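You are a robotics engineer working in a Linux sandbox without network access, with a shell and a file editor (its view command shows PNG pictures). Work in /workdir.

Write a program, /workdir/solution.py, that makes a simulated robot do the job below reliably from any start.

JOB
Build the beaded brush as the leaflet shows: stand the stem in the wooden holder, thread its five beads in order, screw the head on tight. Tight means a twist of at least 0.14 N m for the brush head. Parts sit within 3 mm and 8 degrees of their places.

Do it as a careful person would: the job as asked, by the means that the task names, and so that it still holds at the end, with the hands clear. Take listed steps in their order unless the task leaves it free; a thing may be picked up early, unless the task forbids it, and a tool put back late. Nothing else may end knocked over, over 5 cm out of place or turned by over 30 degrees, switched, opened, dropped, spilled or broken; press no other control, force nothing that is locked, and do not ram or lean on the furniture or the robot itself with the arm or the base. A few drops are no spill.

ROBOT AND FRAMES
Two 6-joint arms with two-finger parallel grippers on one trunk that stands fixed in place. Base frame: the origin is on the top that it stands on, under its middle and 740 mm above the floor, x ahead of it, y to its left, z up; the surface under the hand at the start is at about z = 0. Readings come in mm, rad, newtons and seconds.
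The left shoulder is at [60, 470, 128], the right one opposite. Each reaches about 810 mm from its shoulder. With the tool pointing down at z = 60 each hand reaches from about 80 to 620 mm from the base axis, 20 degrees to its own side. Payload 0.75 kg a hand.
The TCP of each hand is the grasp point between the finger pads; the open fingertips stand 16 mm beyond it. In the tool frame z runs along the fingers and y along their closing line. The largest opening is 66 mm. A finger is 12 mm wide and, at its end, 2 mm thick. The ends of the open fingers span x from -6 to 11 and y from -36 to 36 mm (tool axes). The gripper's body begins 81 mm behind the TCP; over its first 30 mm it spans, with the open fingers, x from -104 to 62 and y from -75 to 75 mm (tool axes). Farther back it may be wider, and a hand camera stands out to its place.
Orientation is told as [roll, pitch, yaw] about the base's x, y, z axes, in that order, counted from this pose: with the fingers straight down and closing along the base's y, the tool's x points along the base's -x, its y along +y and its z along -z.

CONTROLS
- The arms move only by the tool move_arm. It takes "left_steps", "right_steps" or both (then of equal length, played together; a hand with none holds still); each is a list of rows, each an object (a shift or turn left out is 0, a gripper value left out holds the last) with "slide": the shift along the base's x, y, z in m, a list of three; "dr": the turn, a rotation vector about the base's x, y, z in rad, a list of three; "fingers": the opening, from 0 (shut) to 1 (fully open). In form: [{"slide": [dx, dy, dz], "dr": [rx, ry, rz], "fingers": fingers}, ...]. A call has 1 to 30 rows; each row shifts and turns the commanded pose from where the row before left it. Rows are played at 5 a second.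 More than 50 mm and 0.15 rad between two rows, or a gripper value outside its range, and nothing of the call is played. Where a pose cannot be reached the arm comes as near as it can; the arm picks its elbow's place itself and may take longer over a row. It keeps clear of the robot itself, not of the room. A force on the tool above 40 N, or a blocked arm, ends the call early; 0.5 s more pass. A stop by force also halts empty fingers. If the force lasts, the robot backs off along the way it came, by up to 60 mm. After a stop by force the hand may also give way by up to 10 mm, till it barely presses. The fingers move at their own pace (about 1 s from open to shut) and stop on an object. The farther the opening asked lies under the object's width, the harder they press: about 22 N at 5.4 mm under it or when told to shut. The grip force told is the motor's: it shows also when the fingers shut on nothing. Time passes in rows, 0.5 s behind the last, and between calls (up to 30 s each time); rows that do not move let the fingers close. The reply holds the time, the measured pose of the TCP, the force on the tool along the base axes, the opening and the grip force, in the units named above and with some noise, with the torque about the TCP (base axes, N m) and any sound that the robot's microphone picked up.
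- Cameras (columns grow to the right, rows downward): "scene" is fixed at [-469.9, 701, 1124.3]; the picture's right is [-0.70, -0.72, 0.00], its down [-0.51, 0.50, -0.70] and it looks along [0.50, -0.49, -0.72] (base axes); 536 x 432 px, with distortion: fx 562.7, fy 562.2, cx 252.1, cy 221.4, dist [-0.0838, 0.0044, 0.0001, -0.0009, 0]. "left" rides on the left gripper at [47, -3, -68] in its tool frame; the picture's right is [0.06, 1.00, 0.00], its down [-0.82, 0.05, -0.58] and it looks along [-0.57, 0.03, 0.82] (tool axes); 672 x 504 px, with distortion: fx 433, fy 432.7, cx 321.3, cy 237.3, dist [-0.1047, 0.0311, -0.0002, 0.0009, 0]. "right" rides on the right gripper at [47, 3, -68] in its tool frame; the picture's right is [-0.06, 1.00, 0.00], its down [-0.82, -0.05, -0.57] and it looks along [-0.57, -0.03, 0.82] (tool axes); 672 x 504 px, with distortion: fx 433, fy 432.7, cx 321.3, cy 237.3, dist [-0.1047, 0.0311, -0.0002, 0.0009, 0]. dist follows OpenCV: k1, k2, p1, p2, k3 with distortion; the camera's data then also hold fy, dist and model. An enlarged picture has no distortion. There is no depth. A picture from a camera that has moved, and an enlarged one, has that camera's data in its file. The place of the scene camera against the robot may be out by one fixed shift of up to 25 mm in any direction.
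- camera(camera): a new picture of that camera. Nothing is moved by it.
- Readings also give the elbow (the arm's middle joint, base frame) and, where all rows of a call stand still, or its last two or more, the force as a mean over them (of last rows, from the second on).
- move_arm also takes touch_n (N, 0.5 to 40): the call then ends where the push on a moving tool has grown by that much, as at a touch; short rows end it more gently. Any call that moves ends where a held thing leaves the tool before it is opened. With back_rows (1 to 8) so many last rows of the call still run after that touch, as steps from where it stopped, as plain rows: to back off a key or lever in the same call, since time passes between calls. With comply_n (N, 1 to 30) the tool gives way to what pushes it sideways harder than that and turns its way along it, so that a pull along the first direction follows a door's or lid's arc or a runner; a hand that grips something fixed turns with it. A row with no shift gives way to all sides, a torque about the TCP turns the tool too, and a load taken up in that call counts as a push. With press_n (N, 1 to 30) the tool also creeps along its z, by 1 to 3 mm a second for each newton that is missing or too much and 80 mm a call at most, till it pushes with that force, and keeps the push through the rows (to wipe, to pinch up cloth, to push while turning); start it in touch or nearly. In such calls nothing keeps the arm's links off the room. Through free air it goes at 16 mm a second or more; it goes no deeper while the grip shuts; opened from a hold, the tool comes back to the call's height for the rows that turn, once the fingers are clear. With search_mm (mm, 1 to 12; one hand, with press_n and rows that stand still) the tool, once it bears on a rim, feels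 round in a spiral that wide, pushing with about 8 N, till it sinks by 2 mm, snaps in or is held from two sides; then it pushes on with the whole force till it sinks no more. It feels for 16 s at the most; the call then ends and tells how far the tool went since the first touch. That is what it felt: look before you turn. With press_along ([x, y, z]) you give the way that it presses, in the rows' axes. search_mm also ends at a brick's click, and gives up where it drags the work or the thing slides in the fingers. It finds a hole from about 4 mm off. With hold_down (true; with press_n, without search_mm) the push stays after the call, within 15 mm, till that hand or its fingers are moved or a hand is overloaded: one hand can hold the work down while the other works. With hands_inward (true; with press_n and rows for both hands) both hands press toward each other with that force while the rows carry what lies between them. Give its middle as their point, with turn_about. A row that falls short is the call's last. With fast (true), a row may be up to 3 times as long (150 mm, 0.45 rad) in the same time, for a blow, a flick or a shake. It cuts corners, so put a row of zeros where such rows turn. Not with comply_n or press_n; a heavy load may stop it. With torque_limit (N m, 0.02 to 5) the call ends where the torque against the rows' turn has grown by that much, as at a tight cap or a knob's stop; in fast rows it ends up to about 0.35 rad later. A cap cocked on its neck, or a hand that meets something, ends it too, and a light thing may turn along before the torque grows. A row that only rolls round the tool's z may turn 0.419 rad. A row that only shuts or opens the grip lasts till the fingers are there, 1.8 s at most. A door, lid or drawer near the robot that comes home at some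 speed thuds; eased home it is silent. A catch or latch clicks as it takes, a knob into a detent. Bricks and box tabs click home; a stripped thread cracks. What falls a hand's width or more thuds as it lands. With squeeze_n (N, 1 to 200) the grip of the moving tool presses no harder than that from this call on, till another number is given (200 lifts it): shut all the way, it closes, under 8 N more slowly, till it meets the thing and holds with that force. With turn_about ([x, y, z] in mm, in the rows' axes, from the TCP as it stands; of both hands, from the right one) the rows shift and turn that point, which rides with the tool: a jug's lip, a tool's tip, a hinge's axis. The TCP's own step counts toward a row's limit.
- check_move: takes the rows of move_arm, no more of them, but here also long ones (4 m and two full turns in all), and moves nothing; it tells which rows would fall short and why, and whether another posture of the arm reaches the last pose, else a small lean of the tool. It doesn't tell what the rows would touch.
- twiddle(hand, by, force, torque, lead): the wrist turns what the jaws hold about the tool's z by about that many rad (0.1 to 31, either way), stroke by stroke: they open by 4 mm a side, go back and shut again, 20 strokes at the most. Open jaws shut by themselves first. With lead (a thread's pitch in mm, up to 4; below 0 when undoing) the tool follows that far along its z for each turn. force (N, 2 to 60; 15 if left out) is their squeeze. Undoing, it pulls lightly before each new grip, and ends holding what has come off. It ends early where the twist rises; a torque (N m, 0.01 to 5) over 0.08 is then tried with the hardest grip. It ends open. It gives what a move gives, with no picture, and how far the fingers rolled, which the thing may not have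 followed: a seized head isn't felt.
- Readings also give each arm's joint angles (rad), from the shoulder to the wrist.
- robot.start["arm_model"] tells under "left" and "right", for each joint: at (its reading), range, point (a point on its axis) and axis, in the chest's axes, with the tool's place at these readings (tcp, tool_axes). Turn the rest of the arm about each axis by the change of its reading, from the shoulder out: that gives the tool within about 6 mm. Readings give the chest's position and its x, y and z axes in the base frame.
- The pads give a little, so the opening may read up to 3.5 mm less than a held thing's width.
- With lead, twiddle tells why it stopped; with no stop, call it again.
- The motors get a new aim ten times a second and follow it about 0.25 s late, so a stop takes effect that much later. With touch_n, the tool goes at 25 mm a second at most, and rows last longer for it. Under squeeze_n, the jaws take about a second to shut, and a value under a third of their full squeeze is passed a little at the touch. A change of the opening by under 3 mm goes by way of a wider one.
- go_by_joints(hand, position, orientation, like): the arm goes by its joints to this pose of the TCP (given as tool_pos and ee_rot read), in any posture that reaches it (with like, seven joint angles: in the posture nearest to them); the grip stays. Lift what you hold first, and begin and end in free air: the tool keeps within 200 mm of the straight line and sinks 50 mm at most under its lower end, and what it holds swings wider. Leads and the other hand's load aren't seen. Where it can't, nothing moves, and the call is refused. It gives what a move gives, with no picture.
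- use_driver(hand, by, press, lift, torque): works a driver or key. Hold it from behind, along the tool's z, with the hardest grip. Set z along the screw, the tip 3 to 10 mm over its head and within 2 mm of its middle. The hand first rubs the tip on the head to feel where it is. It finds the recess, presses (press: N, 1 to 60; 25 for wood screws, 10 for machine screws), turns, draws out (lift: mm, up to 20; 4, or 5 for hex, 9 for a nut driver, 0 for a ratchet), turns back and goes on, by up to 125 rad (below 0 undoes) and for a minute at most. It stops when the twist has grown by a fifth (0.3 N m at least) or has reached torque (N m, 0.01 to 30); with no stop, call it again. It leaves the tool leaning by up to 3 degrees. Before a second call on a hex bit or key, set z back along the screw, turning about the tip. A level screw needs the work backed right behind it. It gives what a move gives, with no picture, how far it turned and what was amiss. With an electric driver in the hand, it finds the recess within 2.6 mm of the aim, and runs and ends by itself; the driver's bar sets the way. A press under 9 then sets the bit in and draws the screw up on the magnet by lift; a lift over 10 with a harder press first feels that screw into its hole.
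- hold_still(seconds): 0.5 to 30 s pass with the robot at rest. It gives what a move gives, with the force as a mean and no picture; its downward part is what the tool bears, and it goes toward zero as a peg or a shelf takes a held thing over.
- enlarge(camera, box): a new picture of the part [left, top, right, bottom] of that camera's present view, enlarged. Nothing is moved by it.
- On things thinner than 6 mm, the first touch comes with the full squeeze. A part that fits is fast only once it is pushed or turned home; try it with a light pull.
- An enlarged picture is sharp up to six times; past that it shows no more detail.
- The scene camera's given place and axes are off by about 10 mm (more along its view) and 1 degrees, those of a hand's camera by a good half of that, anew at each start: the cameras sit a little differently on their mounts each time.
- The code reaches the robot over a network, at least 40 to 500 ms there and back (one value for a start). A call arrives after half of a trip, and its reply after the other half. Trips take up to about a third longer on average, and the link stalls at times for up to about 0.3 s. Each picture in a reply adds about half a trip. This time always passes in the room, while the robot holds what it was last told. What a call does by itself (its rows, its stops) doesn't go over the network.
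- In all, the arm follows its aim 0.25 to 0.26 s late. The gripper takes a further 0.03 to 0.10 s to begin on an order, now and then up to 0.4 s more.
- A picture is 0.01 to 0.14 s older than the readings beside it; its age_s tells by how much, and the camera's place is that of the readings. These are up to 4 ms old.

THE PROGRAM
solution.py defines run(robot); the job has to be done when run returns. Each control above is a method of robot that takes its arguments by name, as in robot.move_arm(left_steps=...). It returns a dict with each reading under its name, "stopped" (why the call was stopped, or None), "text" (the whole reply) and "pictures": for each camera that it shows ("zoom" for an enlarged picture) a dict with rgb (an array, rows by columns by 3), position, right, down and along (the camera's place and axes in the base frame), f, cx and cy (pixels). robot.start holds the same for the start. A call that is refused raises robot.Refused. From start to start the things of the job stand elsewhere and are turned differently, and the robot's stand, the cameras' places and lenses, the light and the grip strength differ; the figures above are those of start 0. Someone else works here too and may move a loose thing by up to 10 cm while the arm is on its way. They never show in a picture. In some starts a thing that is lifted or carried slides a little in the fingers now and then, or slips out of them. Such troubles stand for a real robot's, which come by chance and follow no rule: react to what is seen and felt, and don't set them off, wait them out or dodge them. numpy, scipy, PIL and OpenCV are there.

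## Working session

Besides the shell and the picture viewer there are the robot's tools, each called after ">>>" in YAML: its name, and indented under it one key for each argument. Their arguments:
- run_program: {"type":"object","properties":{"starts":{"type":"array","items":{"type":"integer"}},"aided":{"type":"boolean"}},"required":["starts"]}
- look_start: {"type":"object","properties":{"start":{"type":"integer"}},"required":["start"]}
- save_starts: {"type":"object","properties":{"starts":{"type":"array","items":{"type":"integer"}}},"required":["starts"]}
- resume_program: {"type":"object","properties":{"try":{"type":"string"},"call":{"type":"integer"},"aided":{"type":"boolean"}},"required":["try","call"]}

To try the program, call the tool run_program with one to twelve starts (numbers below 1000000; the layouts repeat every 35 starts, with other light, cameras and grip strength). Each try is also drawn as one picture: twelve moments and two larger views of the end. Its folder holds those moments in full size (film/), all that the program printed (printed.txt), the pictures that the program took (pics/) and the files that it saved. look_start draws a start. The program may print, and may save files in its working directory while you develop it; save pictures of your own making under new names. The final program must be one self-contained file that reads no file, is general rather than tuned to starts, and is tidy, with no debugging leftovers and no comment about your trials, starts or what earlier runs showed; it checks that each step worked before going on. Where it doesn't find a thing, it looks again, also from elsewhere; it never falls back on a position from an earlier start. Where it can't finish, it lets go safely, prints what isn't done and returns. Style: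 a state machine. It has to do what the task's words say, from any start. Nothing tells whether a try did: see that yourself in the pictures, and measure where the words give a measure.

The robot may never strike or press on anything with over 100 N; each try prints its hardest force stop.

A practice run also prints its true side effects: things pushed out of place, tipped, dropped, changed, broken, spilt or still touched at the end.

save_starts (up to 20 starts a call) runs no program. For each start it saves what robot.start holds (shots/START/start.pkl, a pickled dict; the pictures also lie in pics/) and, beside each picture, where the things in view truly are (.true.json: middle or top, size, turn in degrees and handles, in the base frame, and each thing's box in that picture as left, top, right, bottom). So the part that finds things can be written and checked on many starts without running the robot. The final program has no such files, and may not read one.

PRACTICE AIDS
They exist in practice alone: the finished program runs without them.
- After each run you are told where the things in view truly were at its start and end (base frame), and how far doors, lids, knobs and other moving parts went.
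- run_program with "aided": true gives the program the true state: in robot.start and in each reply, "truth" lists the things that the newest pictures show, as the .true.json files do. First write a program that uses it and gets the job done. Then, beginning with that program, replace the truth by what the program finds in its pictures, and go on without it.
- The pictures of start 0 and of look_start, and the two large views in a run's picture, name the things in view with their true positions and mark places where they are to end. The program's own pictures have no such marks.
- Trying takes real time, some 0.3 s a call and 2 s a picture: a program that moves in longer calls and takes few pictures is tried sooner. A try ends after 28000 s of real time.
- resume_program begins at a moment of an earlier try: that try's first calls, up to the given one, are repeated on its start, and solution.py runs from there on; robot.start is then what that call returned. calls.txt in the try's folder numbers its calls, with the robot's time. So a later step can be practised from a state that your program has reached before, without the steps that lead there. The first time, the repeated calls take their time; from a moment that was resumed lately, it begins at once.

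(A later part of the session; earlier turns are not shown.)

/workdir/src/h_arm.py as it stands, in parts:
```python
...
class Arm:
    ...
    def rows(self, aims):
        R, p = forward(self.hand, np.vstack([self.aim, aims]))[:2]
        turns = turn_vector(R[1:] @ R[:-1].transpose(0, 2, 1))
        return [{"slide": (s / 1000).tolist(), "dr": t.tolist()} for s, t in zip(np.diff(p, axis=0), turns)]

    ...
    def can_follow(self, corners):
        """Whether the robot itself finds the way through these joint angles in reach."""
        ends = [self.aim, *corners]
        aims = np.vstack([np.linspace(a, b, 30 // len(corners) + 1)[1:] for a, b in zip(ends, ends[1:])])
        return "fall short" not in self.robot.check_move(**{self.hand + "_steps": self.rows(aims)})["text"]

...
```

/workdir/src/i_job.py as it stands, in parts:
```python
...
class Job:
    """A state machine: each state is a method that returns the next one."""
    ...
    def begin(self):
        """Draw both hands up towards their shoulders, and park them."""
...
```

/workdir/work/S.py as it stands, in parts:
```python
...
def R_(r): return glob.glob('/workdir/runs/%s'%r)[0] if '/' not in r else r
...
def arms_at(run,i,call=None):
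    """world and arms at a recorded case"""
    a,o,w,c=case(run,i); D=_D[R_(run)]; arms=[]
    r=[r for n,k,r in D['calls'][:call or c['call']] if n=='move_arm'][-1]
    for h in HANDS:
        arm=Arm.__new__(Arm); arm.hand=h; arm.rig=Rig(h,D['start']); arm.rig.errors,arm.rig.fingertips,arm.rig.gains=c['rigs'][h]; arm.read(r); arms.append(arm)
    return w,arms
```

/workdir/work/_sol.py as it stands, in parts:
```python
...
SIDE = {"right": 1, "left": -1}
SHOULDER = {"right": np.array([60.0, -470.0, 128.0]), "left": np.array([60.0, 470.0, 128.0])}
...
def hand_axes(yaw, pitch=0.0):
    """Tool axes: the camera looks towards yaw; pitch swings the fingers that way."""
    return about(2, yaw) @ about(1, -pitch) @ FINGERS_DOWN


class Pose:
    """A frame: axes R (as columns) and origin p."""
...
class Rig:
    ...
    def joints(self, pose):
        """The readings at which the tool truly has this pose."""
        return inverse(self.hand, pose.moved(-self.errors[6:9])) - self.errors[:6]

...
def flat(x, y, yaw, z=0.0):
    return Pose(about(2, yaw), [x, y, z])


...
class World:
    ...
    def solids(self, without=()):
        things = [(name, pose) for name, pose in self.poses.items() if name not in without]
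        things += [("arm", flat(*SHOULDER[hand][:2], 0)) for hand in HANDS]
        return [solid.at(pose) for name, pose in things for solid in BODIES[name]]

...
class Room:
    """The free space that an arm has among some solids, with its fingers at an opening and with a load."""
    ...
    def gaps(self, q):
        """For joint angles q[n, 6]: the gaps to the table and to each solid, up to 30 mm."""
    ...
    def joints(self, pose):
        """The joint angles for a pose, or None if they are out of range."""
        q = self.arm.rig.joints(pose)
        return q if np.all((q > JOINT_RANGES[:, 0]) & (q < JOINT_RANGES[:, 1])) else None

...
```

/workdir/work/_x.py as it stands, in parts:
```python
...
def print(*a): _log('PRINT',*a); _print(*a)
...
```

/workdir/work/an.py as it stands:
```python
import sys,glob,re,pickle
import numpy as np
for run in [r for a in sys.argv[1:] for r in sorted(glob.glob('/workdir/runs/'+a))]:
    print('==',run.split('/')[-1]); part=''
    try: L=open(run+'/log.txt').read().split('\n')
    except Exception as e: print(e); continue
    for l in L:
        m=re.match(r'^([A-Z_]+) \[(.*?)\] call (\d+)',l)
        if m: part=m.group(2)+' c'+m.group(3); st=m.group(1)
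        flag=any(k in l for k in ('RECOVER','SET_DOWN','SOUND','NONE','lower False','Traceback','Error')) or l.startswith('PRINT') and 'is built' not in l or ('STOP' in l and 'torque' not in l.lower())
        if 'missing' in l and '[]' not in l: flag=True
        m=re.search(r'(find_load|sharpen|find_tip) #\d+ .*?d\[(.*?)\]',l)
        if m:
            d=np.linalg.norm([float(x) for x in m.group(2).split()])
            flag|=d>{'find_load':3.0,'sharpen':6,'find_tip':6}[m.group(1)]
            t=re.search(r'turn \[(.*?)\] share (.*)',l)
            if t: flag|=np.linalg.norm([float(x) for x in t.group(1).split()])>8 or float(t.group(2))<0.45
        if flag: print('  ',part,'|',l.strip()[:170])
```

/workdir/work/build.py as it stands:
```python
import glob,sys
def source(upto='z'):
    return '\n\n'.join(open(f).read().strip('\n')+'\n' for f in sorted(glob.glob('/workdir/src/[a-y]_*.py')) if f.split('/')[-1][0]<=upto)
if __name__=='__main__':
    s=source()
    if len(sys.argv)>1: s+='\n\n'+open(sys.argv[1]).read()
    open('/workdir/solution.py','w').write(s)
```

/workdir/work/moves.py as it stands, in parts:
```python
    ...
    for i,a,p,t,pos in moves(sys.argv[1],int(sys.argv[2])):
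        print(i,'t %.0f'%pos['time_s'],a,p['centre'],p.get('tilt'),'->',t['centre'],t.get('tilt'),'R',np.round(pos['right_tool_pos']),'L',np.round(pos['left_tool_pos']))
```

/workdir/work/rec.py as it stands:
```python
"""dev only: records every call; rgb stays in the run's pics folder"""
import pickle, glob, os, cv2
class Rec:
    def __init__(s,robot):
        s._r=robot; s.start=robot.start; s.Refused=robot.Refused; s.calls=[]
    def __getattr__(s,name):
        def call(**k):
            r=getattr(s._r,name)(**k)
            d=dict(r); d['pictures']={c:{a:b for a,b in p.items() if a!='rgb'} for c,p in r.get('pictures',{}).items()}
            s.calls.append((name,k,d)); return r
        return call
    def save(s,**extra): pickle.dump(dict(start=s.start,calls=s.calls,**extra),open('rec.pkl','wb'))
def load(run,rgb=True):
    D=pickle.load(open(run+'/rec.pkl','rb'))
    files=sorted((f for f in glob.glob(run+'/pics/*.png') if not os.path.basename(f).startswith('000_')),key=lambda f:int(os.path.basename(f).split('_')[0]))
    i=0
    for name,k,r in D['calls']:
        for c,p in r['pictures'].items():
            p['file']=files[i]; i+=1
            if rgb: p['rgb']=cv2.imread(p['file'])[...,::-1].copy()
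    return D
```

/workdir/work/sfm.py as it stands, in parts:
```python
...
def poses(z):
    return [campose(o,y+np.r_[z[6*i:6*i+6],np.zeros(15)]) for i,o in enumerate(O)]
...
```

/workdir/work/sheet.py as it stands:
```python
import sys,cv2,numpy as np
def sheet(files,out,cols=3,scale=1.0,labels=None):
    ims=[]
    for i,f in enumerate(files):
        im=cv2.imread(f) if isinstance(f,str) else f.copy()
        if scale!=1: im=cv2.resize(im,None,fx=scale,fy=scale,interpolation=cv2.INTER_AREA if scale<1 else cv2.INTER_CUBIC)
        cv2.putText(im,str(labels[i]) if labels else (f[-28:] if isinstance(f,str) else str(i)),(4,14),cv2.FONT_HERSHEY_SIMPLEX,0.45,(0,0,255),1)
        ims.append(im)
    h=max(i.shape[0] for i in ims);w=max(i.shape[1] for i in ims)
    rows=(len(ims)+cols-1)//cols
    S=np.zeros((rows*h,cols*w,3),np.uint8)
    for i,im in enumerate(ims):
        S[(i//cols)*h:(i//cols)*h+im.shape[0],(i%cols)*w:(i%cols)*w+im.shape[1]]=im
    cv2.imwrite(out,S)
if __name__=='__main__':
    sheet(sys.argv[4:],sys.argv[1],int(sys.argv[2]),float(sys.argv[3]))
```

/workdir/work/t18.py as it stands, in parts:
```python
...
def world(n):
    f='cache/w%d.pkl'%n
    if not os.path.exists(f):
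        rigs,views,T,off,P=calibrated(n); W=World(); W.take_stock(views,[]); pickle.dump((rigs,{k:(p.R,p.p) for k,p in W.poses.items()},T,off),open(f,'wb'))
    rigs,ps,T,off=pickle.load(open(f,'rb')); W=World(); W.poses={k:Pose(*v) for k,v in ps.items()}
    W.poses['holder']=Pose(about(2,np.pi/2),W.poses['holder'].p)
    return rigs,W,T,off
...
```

>>> run_program:
  starts: [48,50]
  aided: true

```text
start 48: the program ran to its end; ended at 348 s after 258 calls; force stops 0; side effects: bb teal is still touched; picture: runs/029_start48/film.png
truly, at the start (base frame, mm): brush stem middle [225.0, -255.0, 68.0], turned -56.0 degrees; teal bead middle [242.0, -162.0, 9.0], turned 176.0 degrees; white bead middle [68.0, 159.0, 7.0], turned -134.0 degrees; pink bead middle [74.0, -93.0, 10.0], turned -94.0 degrees; gold bead middle [301.0, 151.0, 6.0], turned 80.0 degrees; purple bead middle [323.0, 64.0, 9.0], turned 156.0 degrees; brush head middle [130.0, -261.0, 35.0], turned 111.0 degrees; orange bead middle [245.0, 210.0, 19.0], turned -90.0 degrees; parts board middle [220.0, 160.0, 9.0], turned -90.0 degrees; black bead middle [195.0, 185.0, 17.0], turned -90.0 degrees; parts board middle [242.0, -279.0, 12.0], turned -56.0 degrees; leaflet middle [498.0, -165.0, 133.0], turned -99.0 degrees
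truly, at the end (base frame, mm): brush stem middle [229.0, 15.0, 25.0], turned 163.0 degrees; teal bead middle [229.0, -53.0, 159.0], turned -27.0 degrees; white bead middle [68.0, 159.0, 7.0], turned -134.0 degrees; pink bead middle [74.0, -93.0, 10.0], turned -94.0 degrees; gold bead middle [301.0, 151.0, 6.0], turned 80.0 degrees; purple bead middle [323.0, 64.0, 9.0], turned 156.0 degrees; brush head middle [130.0, -261.0, 35.0], turned 111.0 degrees; parts board middle [220.0, 160.0, 9.0], turned -90.0 degrees; parts board middle [241.0, -280.0, 12.0], turned -55.0 degrees; black bead middle [195.0, 185.0, 17.0], turned -90.0 degrees; leaflet middle [498.0, -165.0, 133.0], turned -99.0 degrees; orange bead middle [245.0, 210.0, 19.0], turned -90.0 degrees
OFF (2.5, 0) depth 0.2 f [-0.6 -0.8 12.1]
   search: depth 0.3 moved [ 1.4  0.9 -0.1] f [-0.4  1.  13.3] t 16.8 stopped 
   off seat 2.4 [236.0, -49.0, 142.0] tilt 1 yaw -28.0 [231.0, -49.0, 72.0] tilt 1 yaw -90.0
OFF (0, 2.5) depth 0.2 f [ 0.5 10.8 11.6]
   search: depth 0.0 moved [1.1 2.9 0.2] f [-0.6  3.3 16. ] t 16.8 stopped 
   off seat 4.5 [234.0, -44.0, 143.0] tilt 2 yaw -26.0 [231.0, -48.0, 72.0] tilt 2 yaw -90.0
OFF (-2.5, 0) depth 12.3 f [-0.8 -5.1  2.4]
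   off seat 0.9 [229.0, -51.0, 130.0] tilt 1 yaw -27.0 [230.0, -50.0, 72.0] tilt 0 yaw -90.0
OFF (0, -2.5) depth 0.3 f [ 1.4  7.4 12.8]
   search: depth 82.7 moved [ -4.3  -1.9 -82.4] f [0.8 1.7 4.8] t 8.3 stopped 
   off seat 3.6 [228.0, -53.0, 60.0] tilt 1 yaw -27.0 [228.0, -54.0, 72.0] tilt 5 yaw -90.0
OFF (2.5, 2.5) depth 11.9 f [-1.2 -8.4 -0.4]
   off seat 0.5 [233.0, -48.0, 131.0] tilt 1 yaw -27.0 [229.0, 15.0, 25.0] tilt 103 yaw 163.0
OFF (-2.5, 2.5) depth 12.9 f [-1.6 -1.4  1.9]
   off seat 0.0 [228.0, -47.0, 129.0] tilt 1 yaw -27.0 [229.0, 15.0, 25.0] tilt 103 yaw 163.0
OFF (-2.5, -2.5) depth 12.4 f [ 0.4 -2.3  2.8]
   off seat 0.2 [228.0, -52.0, 130.0] tilt 1 yaw -28.0 [229.0, 15.0, 25.0] tilt 103 yaw 163.0
Not done: the teal bead is not fitted, the white bead is not fitted, the pink bead is not fitted, the gold bead is not fitted, the purple bead is not fitted, the head is not fitted, the head is not tight.

start 50: the program ran to its end; ended at 470 s after 264 calls; force stops 0; side effects: bb teal is still touched; picture: runs/029_start50/film.png
truly, at the start (base frame, mm): brush stem middle [123.0, -197.0, 68.0], turned -93.0 degrees; teal bead middle [108.0, 89.0, 9.0], turned 38.0 degrees; white bead middle [314.0, 1.0, 7.0], turned 8.0 degrees; pink bead middle [100.0, -8.0, 10.0], turned 68.0 degrees; gold bead middle [122.0, 42.0, 6.0], turned 2.0 degrees; purple bead middle [320.0, 143.0, 9.0], turned -147.0 degrees; brush head middle [175.0, -224.0, 35.0], turned -161.0 degrees; leaflet middle [465.0, -113.0, 133.0], turned -87.0 degrees; parts board middle [220.0, 160.0, 9.0], turned -90.0 degrees; black bead middle [195.0, 185.0, 17.0], turned -90.0 degrees; orange bead middle [245.0, 210.0, 19.0], turned -90.0 degrees; parts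 board middle [122.0, -227.0, 12.0], turned -93.0 degrees
truly, at the end (base frame, mm): brush stem middle [230.0, -50.0, 72.0], turned 30.0 degrees; teal bead middle [227.0, -54.0, 148.0], turned 40.0 degrees; white bead middle [314.0, 1.0, 7.0], turned 8.0 degrees; pink bead middle [100.0, -8.0, 10.0], turned 68.0 degrees; gold bead middle [122.0, 42.0, 6.0], turned 2.0 degrees; purple bead middle [320.0, 143.0, 9.0], turned -147.0 degrees; brush head middle [175.0, -224.0, 35.0], turned -161.0 degrees; leaflet middle [465.0, -113.0, 133.0], turned -87.0 degrees; parts board middle [122.0, -227.0, 12.0], turned -93.0 degrees; parts board middle [220.0, 160.0, 9.0], turned -90.0 degrees; black bead middle [195.0, 185.0, 17.0], turned -90.0 degrees; orange bead middle [245.0, 210.0, 19.0], turned -90.0 degrees
OFF (2.5, 0) depth 11.9 f [1.5 0.7 3.4]
   off seat 1.0 [233.0, -50.0, 131.0] tilt 0 yaw 36.0 [231.0, -50.0, 72.0] tilt 1 yaw 30.0
OFF (0, 2.5) depth 0.2 f [-1.3 -0.8 13.5]
   search: depth 1.1 moved [ 1.4  1.4 -0.9] f [ 1.6  2.8 14.4] t 16.9 stopped 
   off seat 2.3 [230.0, -46.0, 142.0] tilt 8 yaw 38.0 [231.0, -50.0, 72.0] tilt 1 yaw 31.0
OFF (-2.5, 0) depth 0.1 f [ 3.2  4.8 13.2]
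   search: depth 0.1 moved [0.7 0.8 0. ] f [-5.2 -6.2  9.9] t 16.9 stopped 
   off seat 1.6 [227.0, -49.0, 142.0] tilt 1 yaw 39.0 [230.0, -49.0, 72.0] tilt 1 yaw 30.0
OFF (0, -2.5) depth 0.2 f [ 3.2  0.9 12.4]
   search: depth 0.3 moved [-0.4  0.1 -0. ] f [-3.8 -6.2 10.2] t 16.9 stopped 
   off seat 1.7 [228.0, -51.0, 142.0] tilt 2 yaw 38.0 [229.0, -49.0, 72.0] tilt 1 yaw 29.0
OFF (2.5, 2.5) depth 0.3 f [-0.4  0.2 12.8]
   search: depth 0.4 moved [-0.2  0.5 -0.1] f [-4.4 -6.6 10.7] t 16.9 stopped 
   off seat 0.3 [232.0, -47.0, 142.0] tilt 1 yaw 38.0 [230.0, -50.0, 72.0] tilt 0 yaw 29.0
OFF (-2.5, 2.5) depth 0.3 f [2.5 4.3 9.1]
   search: depth 0.5 moved [-0.6 -0.5 -0.2] f [-5.1 -6.1  8.7] t 17.1 stopped 
   off seat 0.6 [225.0, -48.0, 142.0] tilt 1 yaw 41.0 [229.0, -50.0, 72.0] tilt 1 yaw 31.0
OFF (-2.5, -2.5) depth 0.5 f [ 4.3  2.1 18.9]
   search: depth 0.2 moved [-0.3  0.5  0.3] f [-1.3 -3.2 11. ] t 16.9 stopped 
   off seat 1.7 [227.0, -51.0, 142.0] tilt 0 yaw 40.0 [230.0, -49.0, 72.0] tilt 1 yaw 30.0
Not done: the teal bead is not fitted, the white bead is not fitted, the pink bead is not fitted, the gold bead is not fitted, the purple bead is not fitted, the head is not fitted, the head is not tight.
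```

```bash
cd /workdir && python3 work/build.py work/dev.py
```

```text
(no output)
```

>>> run_program:
  starts: [44,48,51,53,55,56]
  aided: true

```text
start 44: the program ran to its end; ended at 724 s after 558 calls; force stops 0; side effects: none; picture: runs/030_start44/film.png
truly, at the start (base frame, mm): brush stem middle [357.0, -278.0, 68.0], turned -76.0 degrees; teal bead middle [126.0, 187.0, 9.0], turned -63.0 degrees; white bead middle [389.0, -24.0, 7.0], turned 37.0 degrees; pink bead middle [380.0, -144.0, 10.0], turned -175.0 degrees; gold bead middle [147.0, -64.0, 6.0], turned 174.0 degrees; purple bead middle [237.0, -62.0, 9.0], turned 89.0 degrees; brush head middle [252.0, -124.0, 35.0], turned 74.0 degrees; parts board middle [320.0, 110.0, 9.0], turned -90.0 degrees; black bead middle [295.0, 135.0, 17.0], turned -90.0 degrees; orange bead middle [345.0, 160.0, 19.0], turned -90.0 degrees; leaflet middle [592.0, 2.0, 133.0], turned -84.0 degrees; parts board middle [364.0, -307.0, 12.0], turned -76.0 degrees
truly, at the end (base frame, mm): brush stem middle [330.0, -100.0, 72.0], turned -34.0 degrees; teal bead middle [329.0, -101.0, 55.0], turned -33.0 degrees; white bead middle [329.0, -101.0, 70.0], turned -64.0 degrees; pink bead middle [330.0, -101.0, 87.0], turned 99.0 degrees; gold bead middle [329.0, -100.0, 103.0], turned -178.0 degrees; purple bead middle [330.0, -100.0, 118.0], turned 178.0 degrees; brush head middle [330.0, -100.0, 161.0], turned 42.0 degrees; parts board middle [362.0, -308.0, 12.0], turned -75.0 degrees; orange bead middle [345.0, 160.0, 19.0], turned -90.0 degrees; black bead middle [295.0, 135.0, 17.0], turned -90.0 degrees
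The brush is built.

start 48: the program ran to its end; ended at 747 s after 558 calls; force stops 0; side effects: none; picture: runs/030_start48/film.png
truly, at the start (base frame, mm): brush stem middle [225.0, -255.0, 68.0], turned -56.0 degrees; teal bead middle [242.0, -162.0, 9.0], turned 176.0 degrees; white bead middle [68.0, 159.0, 7.0], turned -134.0 degrees; pink bead middle [74.0, -93.0, 10.0], turned -94.0 degrees; gold bead middle [301.0, 151.0, 6.0], turned 80.0 degrees; purple bead middle [323.0, 64.0, 9.0], turned 156.0 degrees; brush head middle [130.0, -261.0, 35.0], turned 111.0 degrees; orange bead middle [245.0, 210.0, 19.0], turned -90.0 degrees; parts board middle [220.0, 160.0, 9.0], turned -90.0 degrees; black bead middle [195.0, 185.0, 17.0], turned -90.0 degrees; parts board middle [242.0, -279.0, 12.0], turned -56.0 degrees; leaflet middle [498.0, -165.0, 133.0], turned -99.0 degrees
truly, at the end (base frame, mm): brush stem middle [230.0, -50.0, 72.0], turned -90.0 degrees; teal bead middle [230.0, -50.0, 55.0], turned -22.0 degrees; white bead middle [230.0, -50.0, 70.0], turned -153.0 degrees; pink bead middle [230.0, -50.0, 87.0], turned -92.0 degrees; gold bead middle [230.0, -50.0, 103.0], turned -170.0 degrees; purple bead middle [230.0, -50.0, 118.0], turned 35.0 degrees; brush head middle [230.0, -50.0, 161.0], turned 103.0 degrees; parts board middle [242.0, -280.0, 12.0], turned -55.0 degrees; orange bead middle [245.0, 210.0, 19.0], turned -90.0 degrees; black bead middle [195.0, 185.0, 17.0], turned -90.0 degrees; parts board middle [220.0, 160.0, 9.0], turned -90.0 degrees
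The brush is built.

start 51: the program ran to its end; ended at 804 s after 561 calls; force stops 0; side effects: none; picture: runs/030_start51/film.png
truly, at the start (base frame, mm): brush stem middle [38.0, -262.0, 68.0], turned -68.0 degrees; teal bead middle [260.0, -36.0, 9.0], turned 50.0 degrees; white bead middle [179.0, -235.0, 7.0], turned -175.0 degrees; pink bead middle [156.0, 302.0, 10.0], turned 61.0 degrees; gold bead middle [247.0, -275.0, 6.0], turned 132.0 degrees; purple bead middle [52.0, 136.0, 9.0], turned 45.0 degrees; brush head middle [154.0, -186.0, 35.0], turned 36.0 degrees; leaflet middle [430.0, -76.0, 133.0], turned -84.0 degrees; parts board middle [170.0, 110.0, 9.0], turned -90.0 degrees; orange bead middle [195.0, 160.0, 19.0], turned -90.0 degrees; black bead middle [145.0, 135.0, 17.0], turned -90.0 degrees; parts board middle [49.0, -290.0, 12.0], turned -68.0 degrees
truly, at the end (base frame, mm): brush stem middle [180.0, -100.0, 72.0], turned -92.0 degrees; teal bead middle [180.0, -100.0, 55.0], turned 27.0 degrees; white bead middle [180.0, -100.0, 70.0], turned 153.0 degrees; pink bead middle [180.0, -100.0, 87.0], turned 123.0 degrees; gold bead middle [180.0, -101.0, 103.0], turned 110.0 degrees; purple bead middle [180.0, -101.0, 118.0], turned -10.0 degrees; brush head middle [180.0, -100.0, 161.0], turned 15.0 degrees; parts board middle [49.0, -290.0, 12.0], turned -68.0 degrees; orange bead middle [195.0, 160.0, 19.0], turned -90.0 degrees
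The brush is built.

start 53: the program ran to its end; ended at 663 s after 518 calls; force stops 0; side effects: none; picture: runs/030_start53/film.png
truly, at the start (base frame, mm): brush stem middle [190.0, -227.0, 68.0], turned -107.0 degrees; teal bead middle [265.0, 23.0, 9.0], turned 88.0 degrees; white bead middle [150.0, 6.0, 7.0], turned 34.0 degrees; pink bead middle [57.0, 228.0, 10.0], turned 91.0 degrees; gold bead middle [180.0, 368.0, 6.0], turned 29.0 degrees; purple bead middle [277.0, -126.0, 9.0], turned -58.0 degrees; brush head middle [284.0, -319.0, 35.0], turned -136.0 degrees; leaflet middle [511.0, -50.0, 133.0], turned -95.0 degrees; orange bead middle [245.0, 210.0, 19.0], turned -90.0 degrees; parts board middle [220.0, 160.0, 9.0], turned -90.0 degrees; black bead middle [195.0, 185.0, 17.0], turned -90.0 degrees; parts board middle [182.0, -256.0, 12.0], turned -107.0 degrees
truly, at the end (base frame, mm): brush stem middle [230.0, -50.0, 72.0], turned -90.0 degrees; teal bead middle [230.0, -50.0, 55.0], turned 122.0 degrees; white bead middle [230.0, -50.0, 71.0], turned 68.0 degrees; pink bead middle [230.0, -49.0, 87.0], turned 61.0 degrees; gold bead middle [180.0, 368.0, 6.0], turned 29.0 degrees; purple bead middle [277.0, -126.0, 9.0], turned -58.0 degrees; brush head middle [284.0, -319.0, 35.0], turned -136.0 degrees; orange bead middle [245.0, 210.0, 19.0], turned -90.0 degrees; black bead middle [195.0, 185.0, 17.0], turned -90.0 degrees; parts board middle [181.0, -258.0, 12.0], turned -107.0 degrees; parts board middle [220.0, 160.0, 9.0], turned -90.0 degrees; leaflet middle [511.0, -50.0, 133.0], turned -95.0 degrees
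gold bead: no free way
gold bead: no free way
gold bead: no free way
gold bead: looking again
gold bead: no free way
gold bead: looking again
gold bead: no free way
gold bead: looking again
gold bead: no free way
gold bead: looking again
gold bead: no free way
gold bead: looking again
gold bead: no free way
gold bead: no free way
Not done: the gold bead is not fitted, the purple bead is not fitted, the head is not fitted, the head is not tight.

start 55: the program ran to its end; ended at 859 s after 561 calls; force stops 0; side effects: none; picture: runs/030_start55/film.png
truly, at the start (base frame, mm): brush stem middle [329.0, -268.0, 68.0], turned -63.0 degrees; teal bead middle [364.0, -59.0, 9.0], turned -102.0 degrees; white bead middle [189.0, -45.0, 7.0], turned -104.0 degrees; pink bead middle [304.0, -168.0, 10.0], turned -77.0 degrees; gold bead middle [203.0, -97.0, 6.0], turned -58.0 degrees; purple bead middle [275.0, 101.0, 19.0], turned 119.0 degrees; brush head middle [205.0, -253.0, 35.0], turned 125.0 degrees; parts board middle [343.0, -295.0, 12.0], turned -63.0 degrees; leaflet middle [564.0, -196.0, 133.0], turned -78.0 degrees; orange bead middle [302.0, 181.0, 19.0], turned -114.0 degrees; black bead middle [246.0, 179.0, 17.0], turned -114.0 degrees
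truly, at the end (base frame, mm): brush stem middle [280.0, -100.0, 72.0], turned -34.0 degrees; teal bead middle [280.0, -100.0, 55.0], turned -81.0 degrees; white bead middle [280.0, -101.0, 70.0], turned -12.0 degrees; pink bead middle [280.0, -101.0, 87.0], turned -126.0 degrees; gold bead middle [280.0, -100.0, 103.0], turned 2.0 degrees; purple bead middle [280.0, -101.0, 118.0], turned 143.0 degrees; brush head middle [280.0, -100.0, 161.0], turned 108.0 degrees; parts board middle [342.0, -296.0, 12.0], turned -62.0 degrees; black bead middle [246.0, 179.0, 17.0], turned -114.0 degrees; orange bead middle [302.0, 182.0, 19.0], turned -114.0 degrees; parts board middle [259.0, 146.0, 9.0], turned -114.0 degrees
The brush is built.

start 56: the program ran to its end; ended at 906 s after 612 calls; force stops 0; side effects: none; picture: runs/030_start56/film.png
truly, at the start (base frame, mm): brush stem middle [104.0, -213.0, 68.0], turned -69.0 degrees; teal bead middle [65.0, -94.0, 9.0], turned 129.0 degrees; white bead middle [291.0, 2.0, 7.0], turned -21.0 degrees; pink bead middle [138.0, 40.0, 10.0], turned 148.0 degrees; gold bead middle [202.0, -189.0, 6.0], turned 5.0 degrees; purple bead middle [129.0, -74.0, 9.0], turned -129.0 degrees; brush head middle [195.0, -123.0, 35.0], turned -160.0 degrees; orange bead middle [245.0, 210.0, 19.0], turned -90.0 degrees; parts board middle [115.0, -241.0, 12.0], turned -69.0 degrees; black bead middle [195.0, 185.0, 17.0], turned -90.0 degrees
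truly, at the end (base frame, mm): brush stem middle [230.0, -50.0, 72.0], turned -152.0 degrees; teal bead middle [230.0, -50.0, 55.0], turned 162.0 degrees; white bead middle [230.0, -49.0, 70.0], turned -58.0 degrees; pink bead middle [230.0, -50.0, 87.0], turned -168.0 degrees; gold bead middle [230.0, -50.0, 103.0], turned -45.0 degrees; purple bead middle [230.0, -50.0, 118.0], turned 177.0 degrees; brush head middle [230.0, -50.0, 161.0], turned 174.0 degrees; orange bead middle [245.0, 210.0, 19.0], turned -90.0 degrees; parts board middle [115.0, -241.0, 12.0], turned -69.0 degrees; black bead middle [195.0, 185.0, 17.0], turned -90.0 degrees; parts board middle [220.0, 160.0, 9.0], turned -90.0 degrees
pink bead: it did not go in
pink bead: it did not go in
The brush is built.
```

```bash
cd /workdir; python3 work/an.py '030*' | cut -c1-200 | grep -v 'find_load.*turn \[.*share 0.[5-9]' ; grep -n -B12 -A25 'INSPECT \[gold' runs/030_start53/log.txt | head -90 | cut -c1-200
```

```text
== 030_start44
   stem right c87 | find_load #9 d[ 0.2  0.1 -0.2] turn [-0.2  0.6 -0. ] share 0.42
   head right c462 | find_load #59 d[ 0.1 -0.1  0.1] turn [-0.6  0.2  0.5] share 0.44
   head right c471 | lower False 13:0.8/-5 11:2.3/6 5:1.1/5 4:0.6/4 2:0.2/6 1:0.9/5 -2:0.4/5 -5:0.6/5 -6:0.4/8 -6:0.3/6 -6:0.9/10 -6:0.7/7 -6:0.6/11 -6:1.2/7 -6:1.0/9 -6:0.7/8 -6:0.6/6 -6:0.7
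== 030_start48
   stem right c87 | find_load #8 d[ 0.1  0.  -0.1] turn [ 0.  -0.  -0.1] share 0.42
   stem right c87 | find_load #9 d[ 0.5  0.  -0.5] turn [-0.   0.9 -0.2] share 0.40
   head right c475 | find_load #59 d[-0.2 -0.  -0.5] turn [-0.1 -0.2 -0.1] share 0.39
   head right c475 | find_load #60 d[0.2 0.1 0.3] turn [-0.2  0.5  0.1] share 0.44
   head right c483 | lower False 12:0.9/3 7:1.0/3 4:0.6/3 2:1.5/0 0:1.4/-2 1:0.5/3 -1:1.3/5 -4:0.1/4 -5:1.1/10
== 030_start51
   stem right c86 | find_load #9 d[ 0.1 -0.  -0.1] turn [-0.   0.4 -0.1] share 0.39
   head right c477 | find_load #59 d[-0.3 -0.1  0.2] turn [-0.1  0.2 -0.7] share 0.37
== 030_start53
   stem right c88 | find_load #9 d[ 0.3  0.  -0.2] turn [-0.2  1.1 -0.2] share 0.39
   gold bead left c325 | PRINT gold bead: no free way
   gold bead left c330 | RECOVER [gold bead left] call 330 t 27
   gold bead left c332 | PRINT gold bead: no free way
   gold bead left c337 | RECOVER [gold bead left] call 337 t 27
   gold bead left c339 | PRINT gold bead: no free way
   gold bead left c344 | RECOVER [gold bead left] call 344 t 28
   gold bead left c346 | PRINT gold bead: looking again
   gold bead right c392 | PRINT gold bead: no free way
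   gold bead left c399 | RECOVER [gold bead left] call 399 t 31
   gold bead left c401 | PRINT gold bead: looking again
   gold bead right c450 | PRINT gold bead: no free way
   gold bead left c460 | RECOVER [gold bead left] call 460 t 34
   gold bead left c462 | PRINT gold bead: looking again
   gold bead left c462 | PRINT gold bead: no free way
   gold bead left c479 | RECOVER [gold bead left] call 479 t 34
   gold bead left c481 | PRINT gold bead: looking again
   gold bead left c481 | PRINT gold bead: no free way
   gold bead left c499 | RECOVER [gold bead left] call 499 t 34
   gold bead left c501 | PRINT gold bead: looking again
   gold bead left c501 | PRINT gold bead: no free way
   gold bead left c513 | RECOVER [gold bead left] call 513 t 35
   gold bead left c515 | PRINT gold bead: no free way
   gold bead left c515 | PRINT Not done: the gold bead is not fitted, the purple bead is not fitted, the head is not fitted, the head is not tight.
== 030_start55
   stem right c80 | find_load #6 d[ 0. -0. -0.] turn [-0.   0.2  0.2] share 0.42
   stem right c89 | find_load #8 d[-0. -0.  0.] turn [-0.1 -0.  -0. ] share 0.42
   stem right c89 | find_load #9 d[0.1 0.  0. ] turn [-0.1  0.5 -0.3] share 0.36
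   head right c473 | find_load #59 d[ 0.2 -0.1 -0.1] turn [ 0.1 -0.1  0.1] share 0.36
   head right c481 | find_load #62 d[-0.  0.  0.] turn [ 0.  -0.2 -0.1] share 0.43
== 030_start56
   stem right c87 | find_load #9 d[ 0.3  0.  -0.2] turn [-0.1  0.6 -0.1] share 0.40
   teal bead left c127 | sharpen #13 teal bead d[2.3 6.5 0.7] tilt 0 edges 0.71
   teal bead left c146 | find_tip #16 d[ 2.6  7.5 -0. ]
   pink bead right c269 | sharpen #31 pink bead d[-3.3 -7.  -5.4] tilt 0 edges 0.51
   pink bead right c292 | lower False 14:0.8/2 11:0.5/3 10:0.1/5 7:0.3/5 3:2.1/-4 2:1.3/4 -1:1.8/6 -1:1.6/8 -1:0.4/7 -1:0.5/11 -1:0.6/12 -1:0.2/14
   pink bead right c292 | PRINT pink bead: it did not go in
   pink bead right c316 | lower False 18:2.0/6 13:0.9/3 8:0.7/5 6:0.8/5 4:0.4/6 1:0.4/6 0:2.1/8 -0:0.9/10 0:0.9/14
   pink bead right c316 | PRINT pink bead: it did not go in
   purple bead left c446 | sharpen #59 purple bead d[2.8 7.3 0.3] tilt 0 edges 0.68
   head right c524 | find_load #69 d[ 1.   0.  -1.5] turn [ 0.5  0.4 -0.2] share 0.41
   head right c533 | lower False 13:1.3/4 8:0.5/5 7:0.2/4 6:0.5/5 5:0.5/5 3:0.4/4 1:0.4/4 0:0.5/4 -3:0.4/6 -5:0.3/6 -5:1.1/9 -5:1.6/13
   head right c533 | find_load #73 d[-0.1  0.   0. ] turn [0.2 0.8 0.5] share 0.42
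83-    find_load #32 d[0.1 0.1 0.6] turn [-0.1 -0.1 -0. ] share 0.68
84-    find_load #33 d[ 0.2  0.  -0.1] turn [-0.1  0.1 -0. ] share 0.65
85-ALIGN [pink bead left] call 287 t 25
86-    find_tip #34 d[-0.2  0.1  0.2]
87-INSERT [pink bead left] call 291 t 26
88-    find_load #35 d[-0.  0.  0.] turn [-0. -0. -0.] share 0.66
89-    lower True 35:3.1/-6 30:0.9/-2 23:0.1/-4 17:1.2/4 9:0.7/3 8:0.4/3 6:0.4/1 6:0.3/3 4:0.5/5 2:1.0/5 1:0.6/4 -2:1.1/1 -3:0.3/5 -5:0.6/5 -6:0.8/5 -9:0.8/4 -15:0.7/5 -23:1.2/5 -29:1.3/5 -35:0.3/5 -4
90-    find_load #36 d[ 0.1  0.  -0. ] turn [ -46.9    0.5 -110.5] share 0.67
91-    truth [230.0, -49.0, 87.0] tilt 0 yaw 61.0 open 21.6 twist -0.04
92-RELEASE [pink bead left] call 320 t 27
93-    sharpen #37 pink bead d[ 0.2  0.5 -0.1] tilt 0 edges 0.54
94-    truth [230.0, -49.0, 87.0] tilt 0 yaw 61.0 open 41.6 twist -0.02
95:INSPECT [gold bead left] call 325 t 27
96-    truth [180.0, 368.0, 6.0] tilt 0 yaw 29.0 open 66.0 twist 0.03
97-PRINT gold bead: no free way
98-RECOVER [gold bead left] call 330 t 27
99:INSPECT [gold bead left] call 332 t 27
100-    truth [180.0, 368.0, 6.0] tilt 0 yaw 29.0 open 66.0 twist 0.03
101-PRINT gold bead: no free way
102-RECOVER [gold bead left] call 337 t 27
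103:INSPECT [gold bead left] call 339 t 27
104-    truth [180.0, 368.0, 6.0] tilt 0 yaw 29.0 open 66.0 twist -0.05
105-PRINT gold bead: no free way
106-RECOVER [gold bead left] call 344 t 28
107-SEARCH [gold bead left] call 346 t 28
108-PRINT gold bead: looking again
109-    take_stock #38 missing []
110:INSPECT [gold bead right] call 392 t 30
111-    truth [180.0, 368.0, 6.0] tilt 0 yaw 29.0 open 66.0 twist -0.05
112-PRINT gold bead: no free way
113-RECOVER [gold bead left] call 399 t 31
114-SEARCH [gold bead left] call 401 t 31
115-PRINT gold bead: looking again
116-    take_stock #39 missing []
117:INSPECT [gold bead right] call 450 t 34
118-    truth [180.0, 368.0, 6.0] tilt 0 yaw 29.0 open 66.0 twist -0.01
119-PRINT gold bead: no free way
120-RECOVER [gold bead left] call 460 t 34
121-SEARCH [gold bead left] call 462 t 34
122-PRINT gold bead: looking again
123-PRINT gold bead: no free way
124-RECOVER [gold bead left] call 479 t 34
125-SEARCH [gold bead left] call 481 t 34
126-PRINT gold bead: looking again
127-PRINT gold bead: no free way
128-RECOVER [gold bead left] call 499 t 34
129-SEARCH [gold bead left] call 501 t 34
130-PRINT gold bead: looking again
131-PRINT gold bead: no free way
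132-RECOVER [gold bead left] call 513 t 35
133-SEARCH [gold bead left] call 515 t 35
134-FINISH [gold bead left] call 515 t 35
135-PRINT gold bead: no free way
136-PRINT Not done: the gold bead is not fitted, the purple bead is not fitted, the head is not fitted, the head is not tight.
```

```bash
cd /workdir/work && export OMP_NUM_THREADS=1 OPENBLAS_NUM_THREADS=1; python3 - <<'E'
from S import *
D=load(R_('030_start53'),False)
for i in list(range(325,346))+list(range(392,400))+list(range(450,462))+list(range(462,480)):
    n,k,r=D['calls'][i]
    if n=='check_move': print(i,n,len(k.get('left_steps',[])),r['text'][:420].replace('\n',' | ') if 'fall short' in r['text'] else 'ok')
    elif n=='move_arm': print(i,n,np.round(r['left_tool_pos']),np.round(r['left_joint angles'],2))
    else: print(i,n)
E
```

```text
325 move_arm [229. -20. 146.] [ 1.23  0.33  0.    1.44  0.04  1.02 -0.09]
326 check_move 30 ok
327 move_arm [166. 337.  59.] [ 1.06 -0.4   0.    2.58 -0.16  1.05  2.2 ]
328 camera
329 check_move 30 left hand would fall short: row 7, 8, 9, 10, 11, 12, 13, 14, 15, 16, 17, 18, 19, 20, 21, 22, 23, 24, 25, 26, 27, 28, 29, 30 (row 7: the arm would meet the robot's body; short by 2.0 mm and 0.122 rad; no clear posture reaches the last pose from here; it does with the tool turned by [0.175, 0.192, -0.052] rad about the base axes)
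330 move_arm [165. 338.  59.] [ 1.06 -0.4   0.    2.58 -0.16  1.05  2.2 ]
331 move_arm [163. 332.  86.] [ 1.09 -0.44  0.    2.5  -0.15  1.18  2.2 ]
332 move_arm [163. 332.  87.] [ 1.09 -0.44  0.    2.5  -0.15  1.19  2.2 ]
333 check_move 30 ok
334 move_arm [164. 339.  54.] [ 1.04 -0.39  0.    2.59 -0.14  1.03  2.18]
335 camera
336 check_move 30 left hand would fall short: row 1, 2, 3, 4, 5, 6, 7, 8, 9, 10, 11, 12, 13, 14, 15, 16, 17, 18, 19, 20, 21, 22, 23, 24, 25, 26, 27, 28, 29, 30 (row 1: the arm would meet the robot's body; short by 1.0 mm and 0.07 rad; no clear posture reaches the last pose from here; it does with the tool turned by [0.175, 0.192, -0.052] rad about the base axes)
337 move_arm [164. 340.  53.] [ 1.04 -0.39  0.    2.59 -0.14  1.03  2.18]
338 move_arm [163. 334.  83.] [ 1.06 -0.44  0.    2.52 -0.13  1.17  2.18]
339 move_arm [163. 334.  83.] [ 1.06 -0.44  0.    2.51 -0.13  1.17  2.18]
340 check_move 30 ok
341 move_arm [164. 338.  53.] [ 1.04 -0.38  0.    2.59 -0.14  1.03  2.18]
342 camera
343 check_move 30 left hand would fall short: row 1, 2, 3, 4, 5, 6, 7, 8, 9, 10, 11, 12, 13, 14, 15, 16, 17, 18, 19, 20, 21, 22, 23, 24, 25, 26, 27, 28, 29, 30 (row 1: the arm would meet the robot's body; short by 1.0 mm and 0.052 rad; no clear posture reaches the last pose from here; it does with the tool turned by [0.175, 0.192, -0.052] rad about the base axes)
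344 move_arm [164. 338.  52.] [ 1.04 -0.38  0.    2.59 -0.14  1.03  2.18]
345 move_arm [162. 333.  80.] [ 1.07 -0.44  0.    2.52 -0.13  1.16  2.18]
392 check_move 0 ok
393 move_arm [216. 472. 290.] [-0.02 -0.62  0.    1.92  0.01  1.88 -0.02]
394 move_arm [216. 472. 290.] [-0.02 -0.63  0.    1.92  0.01  1.88 -0.02]
395 check_move 30 ok
396 move_arm [167. 344.  62.] [ 1.02 -0.41  0.    2.58 -0.15  1.08  2.11]
397 camera
398 check_move 30 left hand would fall short: row 1, 2, 3, 4, 5, 6, 7, 8, 9, 10, 11, 12, 13, 14, 15, 16, 17, 18, 19, 20, 21, 22, 23, 24, 25, 26, 27, 28, 29, 30 (row 1: the arm would meet the robot's body; short by 2.0 mm and 0.105 rad; another posture of the arm reaches the last pose)
399 move_arm [167. 345.  61.] [ 1.02 -0.41  0.    2.58 -0.15  1.08  2.11]
450 check_move 0 ok
451 move_arm [223. 471. 290.] [-0.02 -0.6   0.    1.9   0.01  1.87 -0.03]
452 move_arm [223. 471. 290.] [-0.02 -0.6   0.    1.9   0.01  1.87 -0.03]
453 check_move 30 ok
454 move_arm [173. 355.  75.] [ 0.94 -0.47  0.    2.56 -0.13  1.14  1.97]
455 camera
456 check_move 30 ok
457 move_arm [176. 358.  73.] [ 0.89 -0.46  0.    2.57 -0.11  1.13  1.61]
458 camera
459 check_move 30 left hand would fall short: row 13, 14, 15, 16, 17, 18, 19, 20, 21, 22, 23, 24, 25, 26, 27, 28, 29, 30 (row 13: joint 6 at its end (1 is at the shoulder); short by 2.0 mm and 0.07 rad; another posture of the arm reaches the last pose)
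460 move_arm [176. 359.  73.] [ 0.89 -0.46  0.    2.57 -0.11  1.13  1.61]
461 move_arm [183. 349.  98.] [ 0.89 -0.47  0.    2.48 -0.1   1.23  1.58]
462 move_arm [183. 349.  99.] [ 0.89 -0.47  0.    2.48 -0.1   1.23  1.57]
463 check_move 30 left hand would fall short: row 30 (row 30: joint 5 at its end (1 is at the shoulder); short by 7.0 mm and 0.035 rad; no clear posture reaches the last pose from here; it does with the tool turned by [0.087, -0.244, -0.07] rad about the base axes)
464 check_move 30 left hand would fall short: row 25, 26, 27, 28, 29, 30 (row 25: joint 5 at its end (1 is at the shoulder); short by 7.0 mm and 0.017 rad; no clear posture reaches the last pose from here; it does with the tool turned by [-0.349, -0.384, -0.052] rad about the base axes)
465 check_move 30 ok
466 move_arm [128. 251. 242.] [ 1.01 -0.64  0.    2.14  0.31  1.36 -0.38]
467 camera
468 check_move 30 ok
469 move_arm [270. 282. 327.] [ 0.5  -0.    0.    1.33  0.4   2.18 -1.96]
470 camera
471 check_move 30 ok
472 move_arm [358. 254. 265.] [ 0.61  0.19  0.    1.22  0.04  1.95 -2.36]
473 camera
474 check_move 30 left hand would fall short: row 16, 17, 18, 19, 20, 21, 22, 23, 24, 25, 26, 27, 28, 29, 30 (row 16: joint 5 at its end (1 is at the shoulder); short by 13.0 mm and 0.209 rad; no clear posture reaches the last pose from here; it does with the tool turned by [-0.227, -0.122, -0.07] rad about the base axes)
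475 check_move 30 ok
476 move_arm [248. 342. 298.] [ 0.38 -0.62  0.    1.93  0.25  1.53 -1.35]
477 camera
478 check_move 30 left hand would fall short: row 28, 29, 30 (row 28: joint 6 at its end (1 is at the shoulder); short by 4.0 mm and 0.175 rad; another posture of the arm reaches the last pose)
479 move_arm [248. 342. 298.] [ 0.38 -0.62  0.    1.93  0.25  1.53 -1.35]
```

```bash
cd /workdir && cat > work/x4.py <<'E'
import pickle
def run(robot):
    job=Job(robot); job.begin(); rng=np.random.default_rng(1); out=[]
    job.world.poses['trunk']=flat(0,0,0,20)
    for arm in job.arms:
        room=Room(arm,job.world.solids(),66); n=0
        while n<450:
            if n%3:
                a=rng.uniform(-0.3,1.9); r=rng.uniform(110,260); p=SHOULDER[arm.hand]*[1,1,0]+[r*np.cos(a),SIDE[arm.hand]*r*np.sin(a),rng.uniform(10,110)]
            else: p=np.array([rng.uniform(-30,130),SIDE[arm.hand]*rng.uniform(-200,120),rng.uniform(10,110)])
            pose=Pose(hand_axes(rng.uniform(0,6.3),rng.uniform(-.3,.9)),p)
            q=room.joints(pose)
            if q is None or room.gaps([q]).min()<0.8 or n%3==0 and room.gaps([q])[0,1:].min()>29: continue
            n+=1
            aims=np.linspace(arm.aim,q,7)[1:]
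            t=robot.check_move(**{arm.hand+'_steps':arm.rows(aims)})['text']
            out.append((arm.hand,q,t))
    pickle.dump(out,open('cm.pkl','wb')); print(sum('fall short' in t for _,_,t in out))
E
python3 work/build.py work/x4.py
```

```text
(no output)
```

>>> run_program:
  starts: [53]
  aided: true

```text
start 53: the program ran to its end; ended at 182 s after 904 calls; force stops 0; side effects: none; picture: runs/031_start53/film.png
truly, at the start (base frame, mm): brush stem middle [190.0, -227.0, 68.0], turned -107.0 degrees; teal bead middle [265.0, 23.0, 9.0], turned 88.0 degrees; white bead middle [150.0, 6.0, 7.0], turned 34.0 degrees; pink bead middle [57.0, 228.0, 10.0], turned 91.0 degrees; gold bead middle [180.0, 368.0, 6.0], turned 29.0 degrees; purple bead middle [277.0, -126.0, 9.0], turned -58.0 degrees; brush head middle [284.0, -319.0, 35.0], turned -136.0 degrees; leaflet middle [511.0, -50.0, 133.0], turned -95.0 degrees; orange bead middle [245.0, 210.0, 19.0], turned -90.0 degrees; parts board middle [220.0, 160.0, 9.0], turned -90.0 degrees; black bead middle [195.0, 185.0, 17.0], turned -90.0 degrees; parts board middle [182.0, -256.0, 12.0], turned -107.0 degrees
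truly, at the end (base frame, mm): brush stem middle [190.0, -227.0, 68.0], turned -107.0 degrees; teal bead middle [265.0, 23.0, 9.0], turned 88.0 degrees; white bead middle [150.0, 6.0, 7.0], turned 34.0 degrees; pink bead middle [57.0, 228.0, 10.0], turned 91.0 degrees; gold bead middle [180.0, 368.0, 6.0], turned 29.0 degrees; purple bead middle [277.0, -126.0, 9.0], turned -58.0 degrees; brush head middle [284.0, -319.0, 35.0], turned -136.0 degrees; parts board middle [182.0, -256.0, 12.0], turned -107.0 degrees; orange bead middle [245.0, 210.0, 19.0], turned -90.0 degrees; black bead middle [195.0, 185.0, 17.0], turned -90.0 degrees; parts board middle [220.0, 160.0, 9.0], turned -90.0 degrees
74
```

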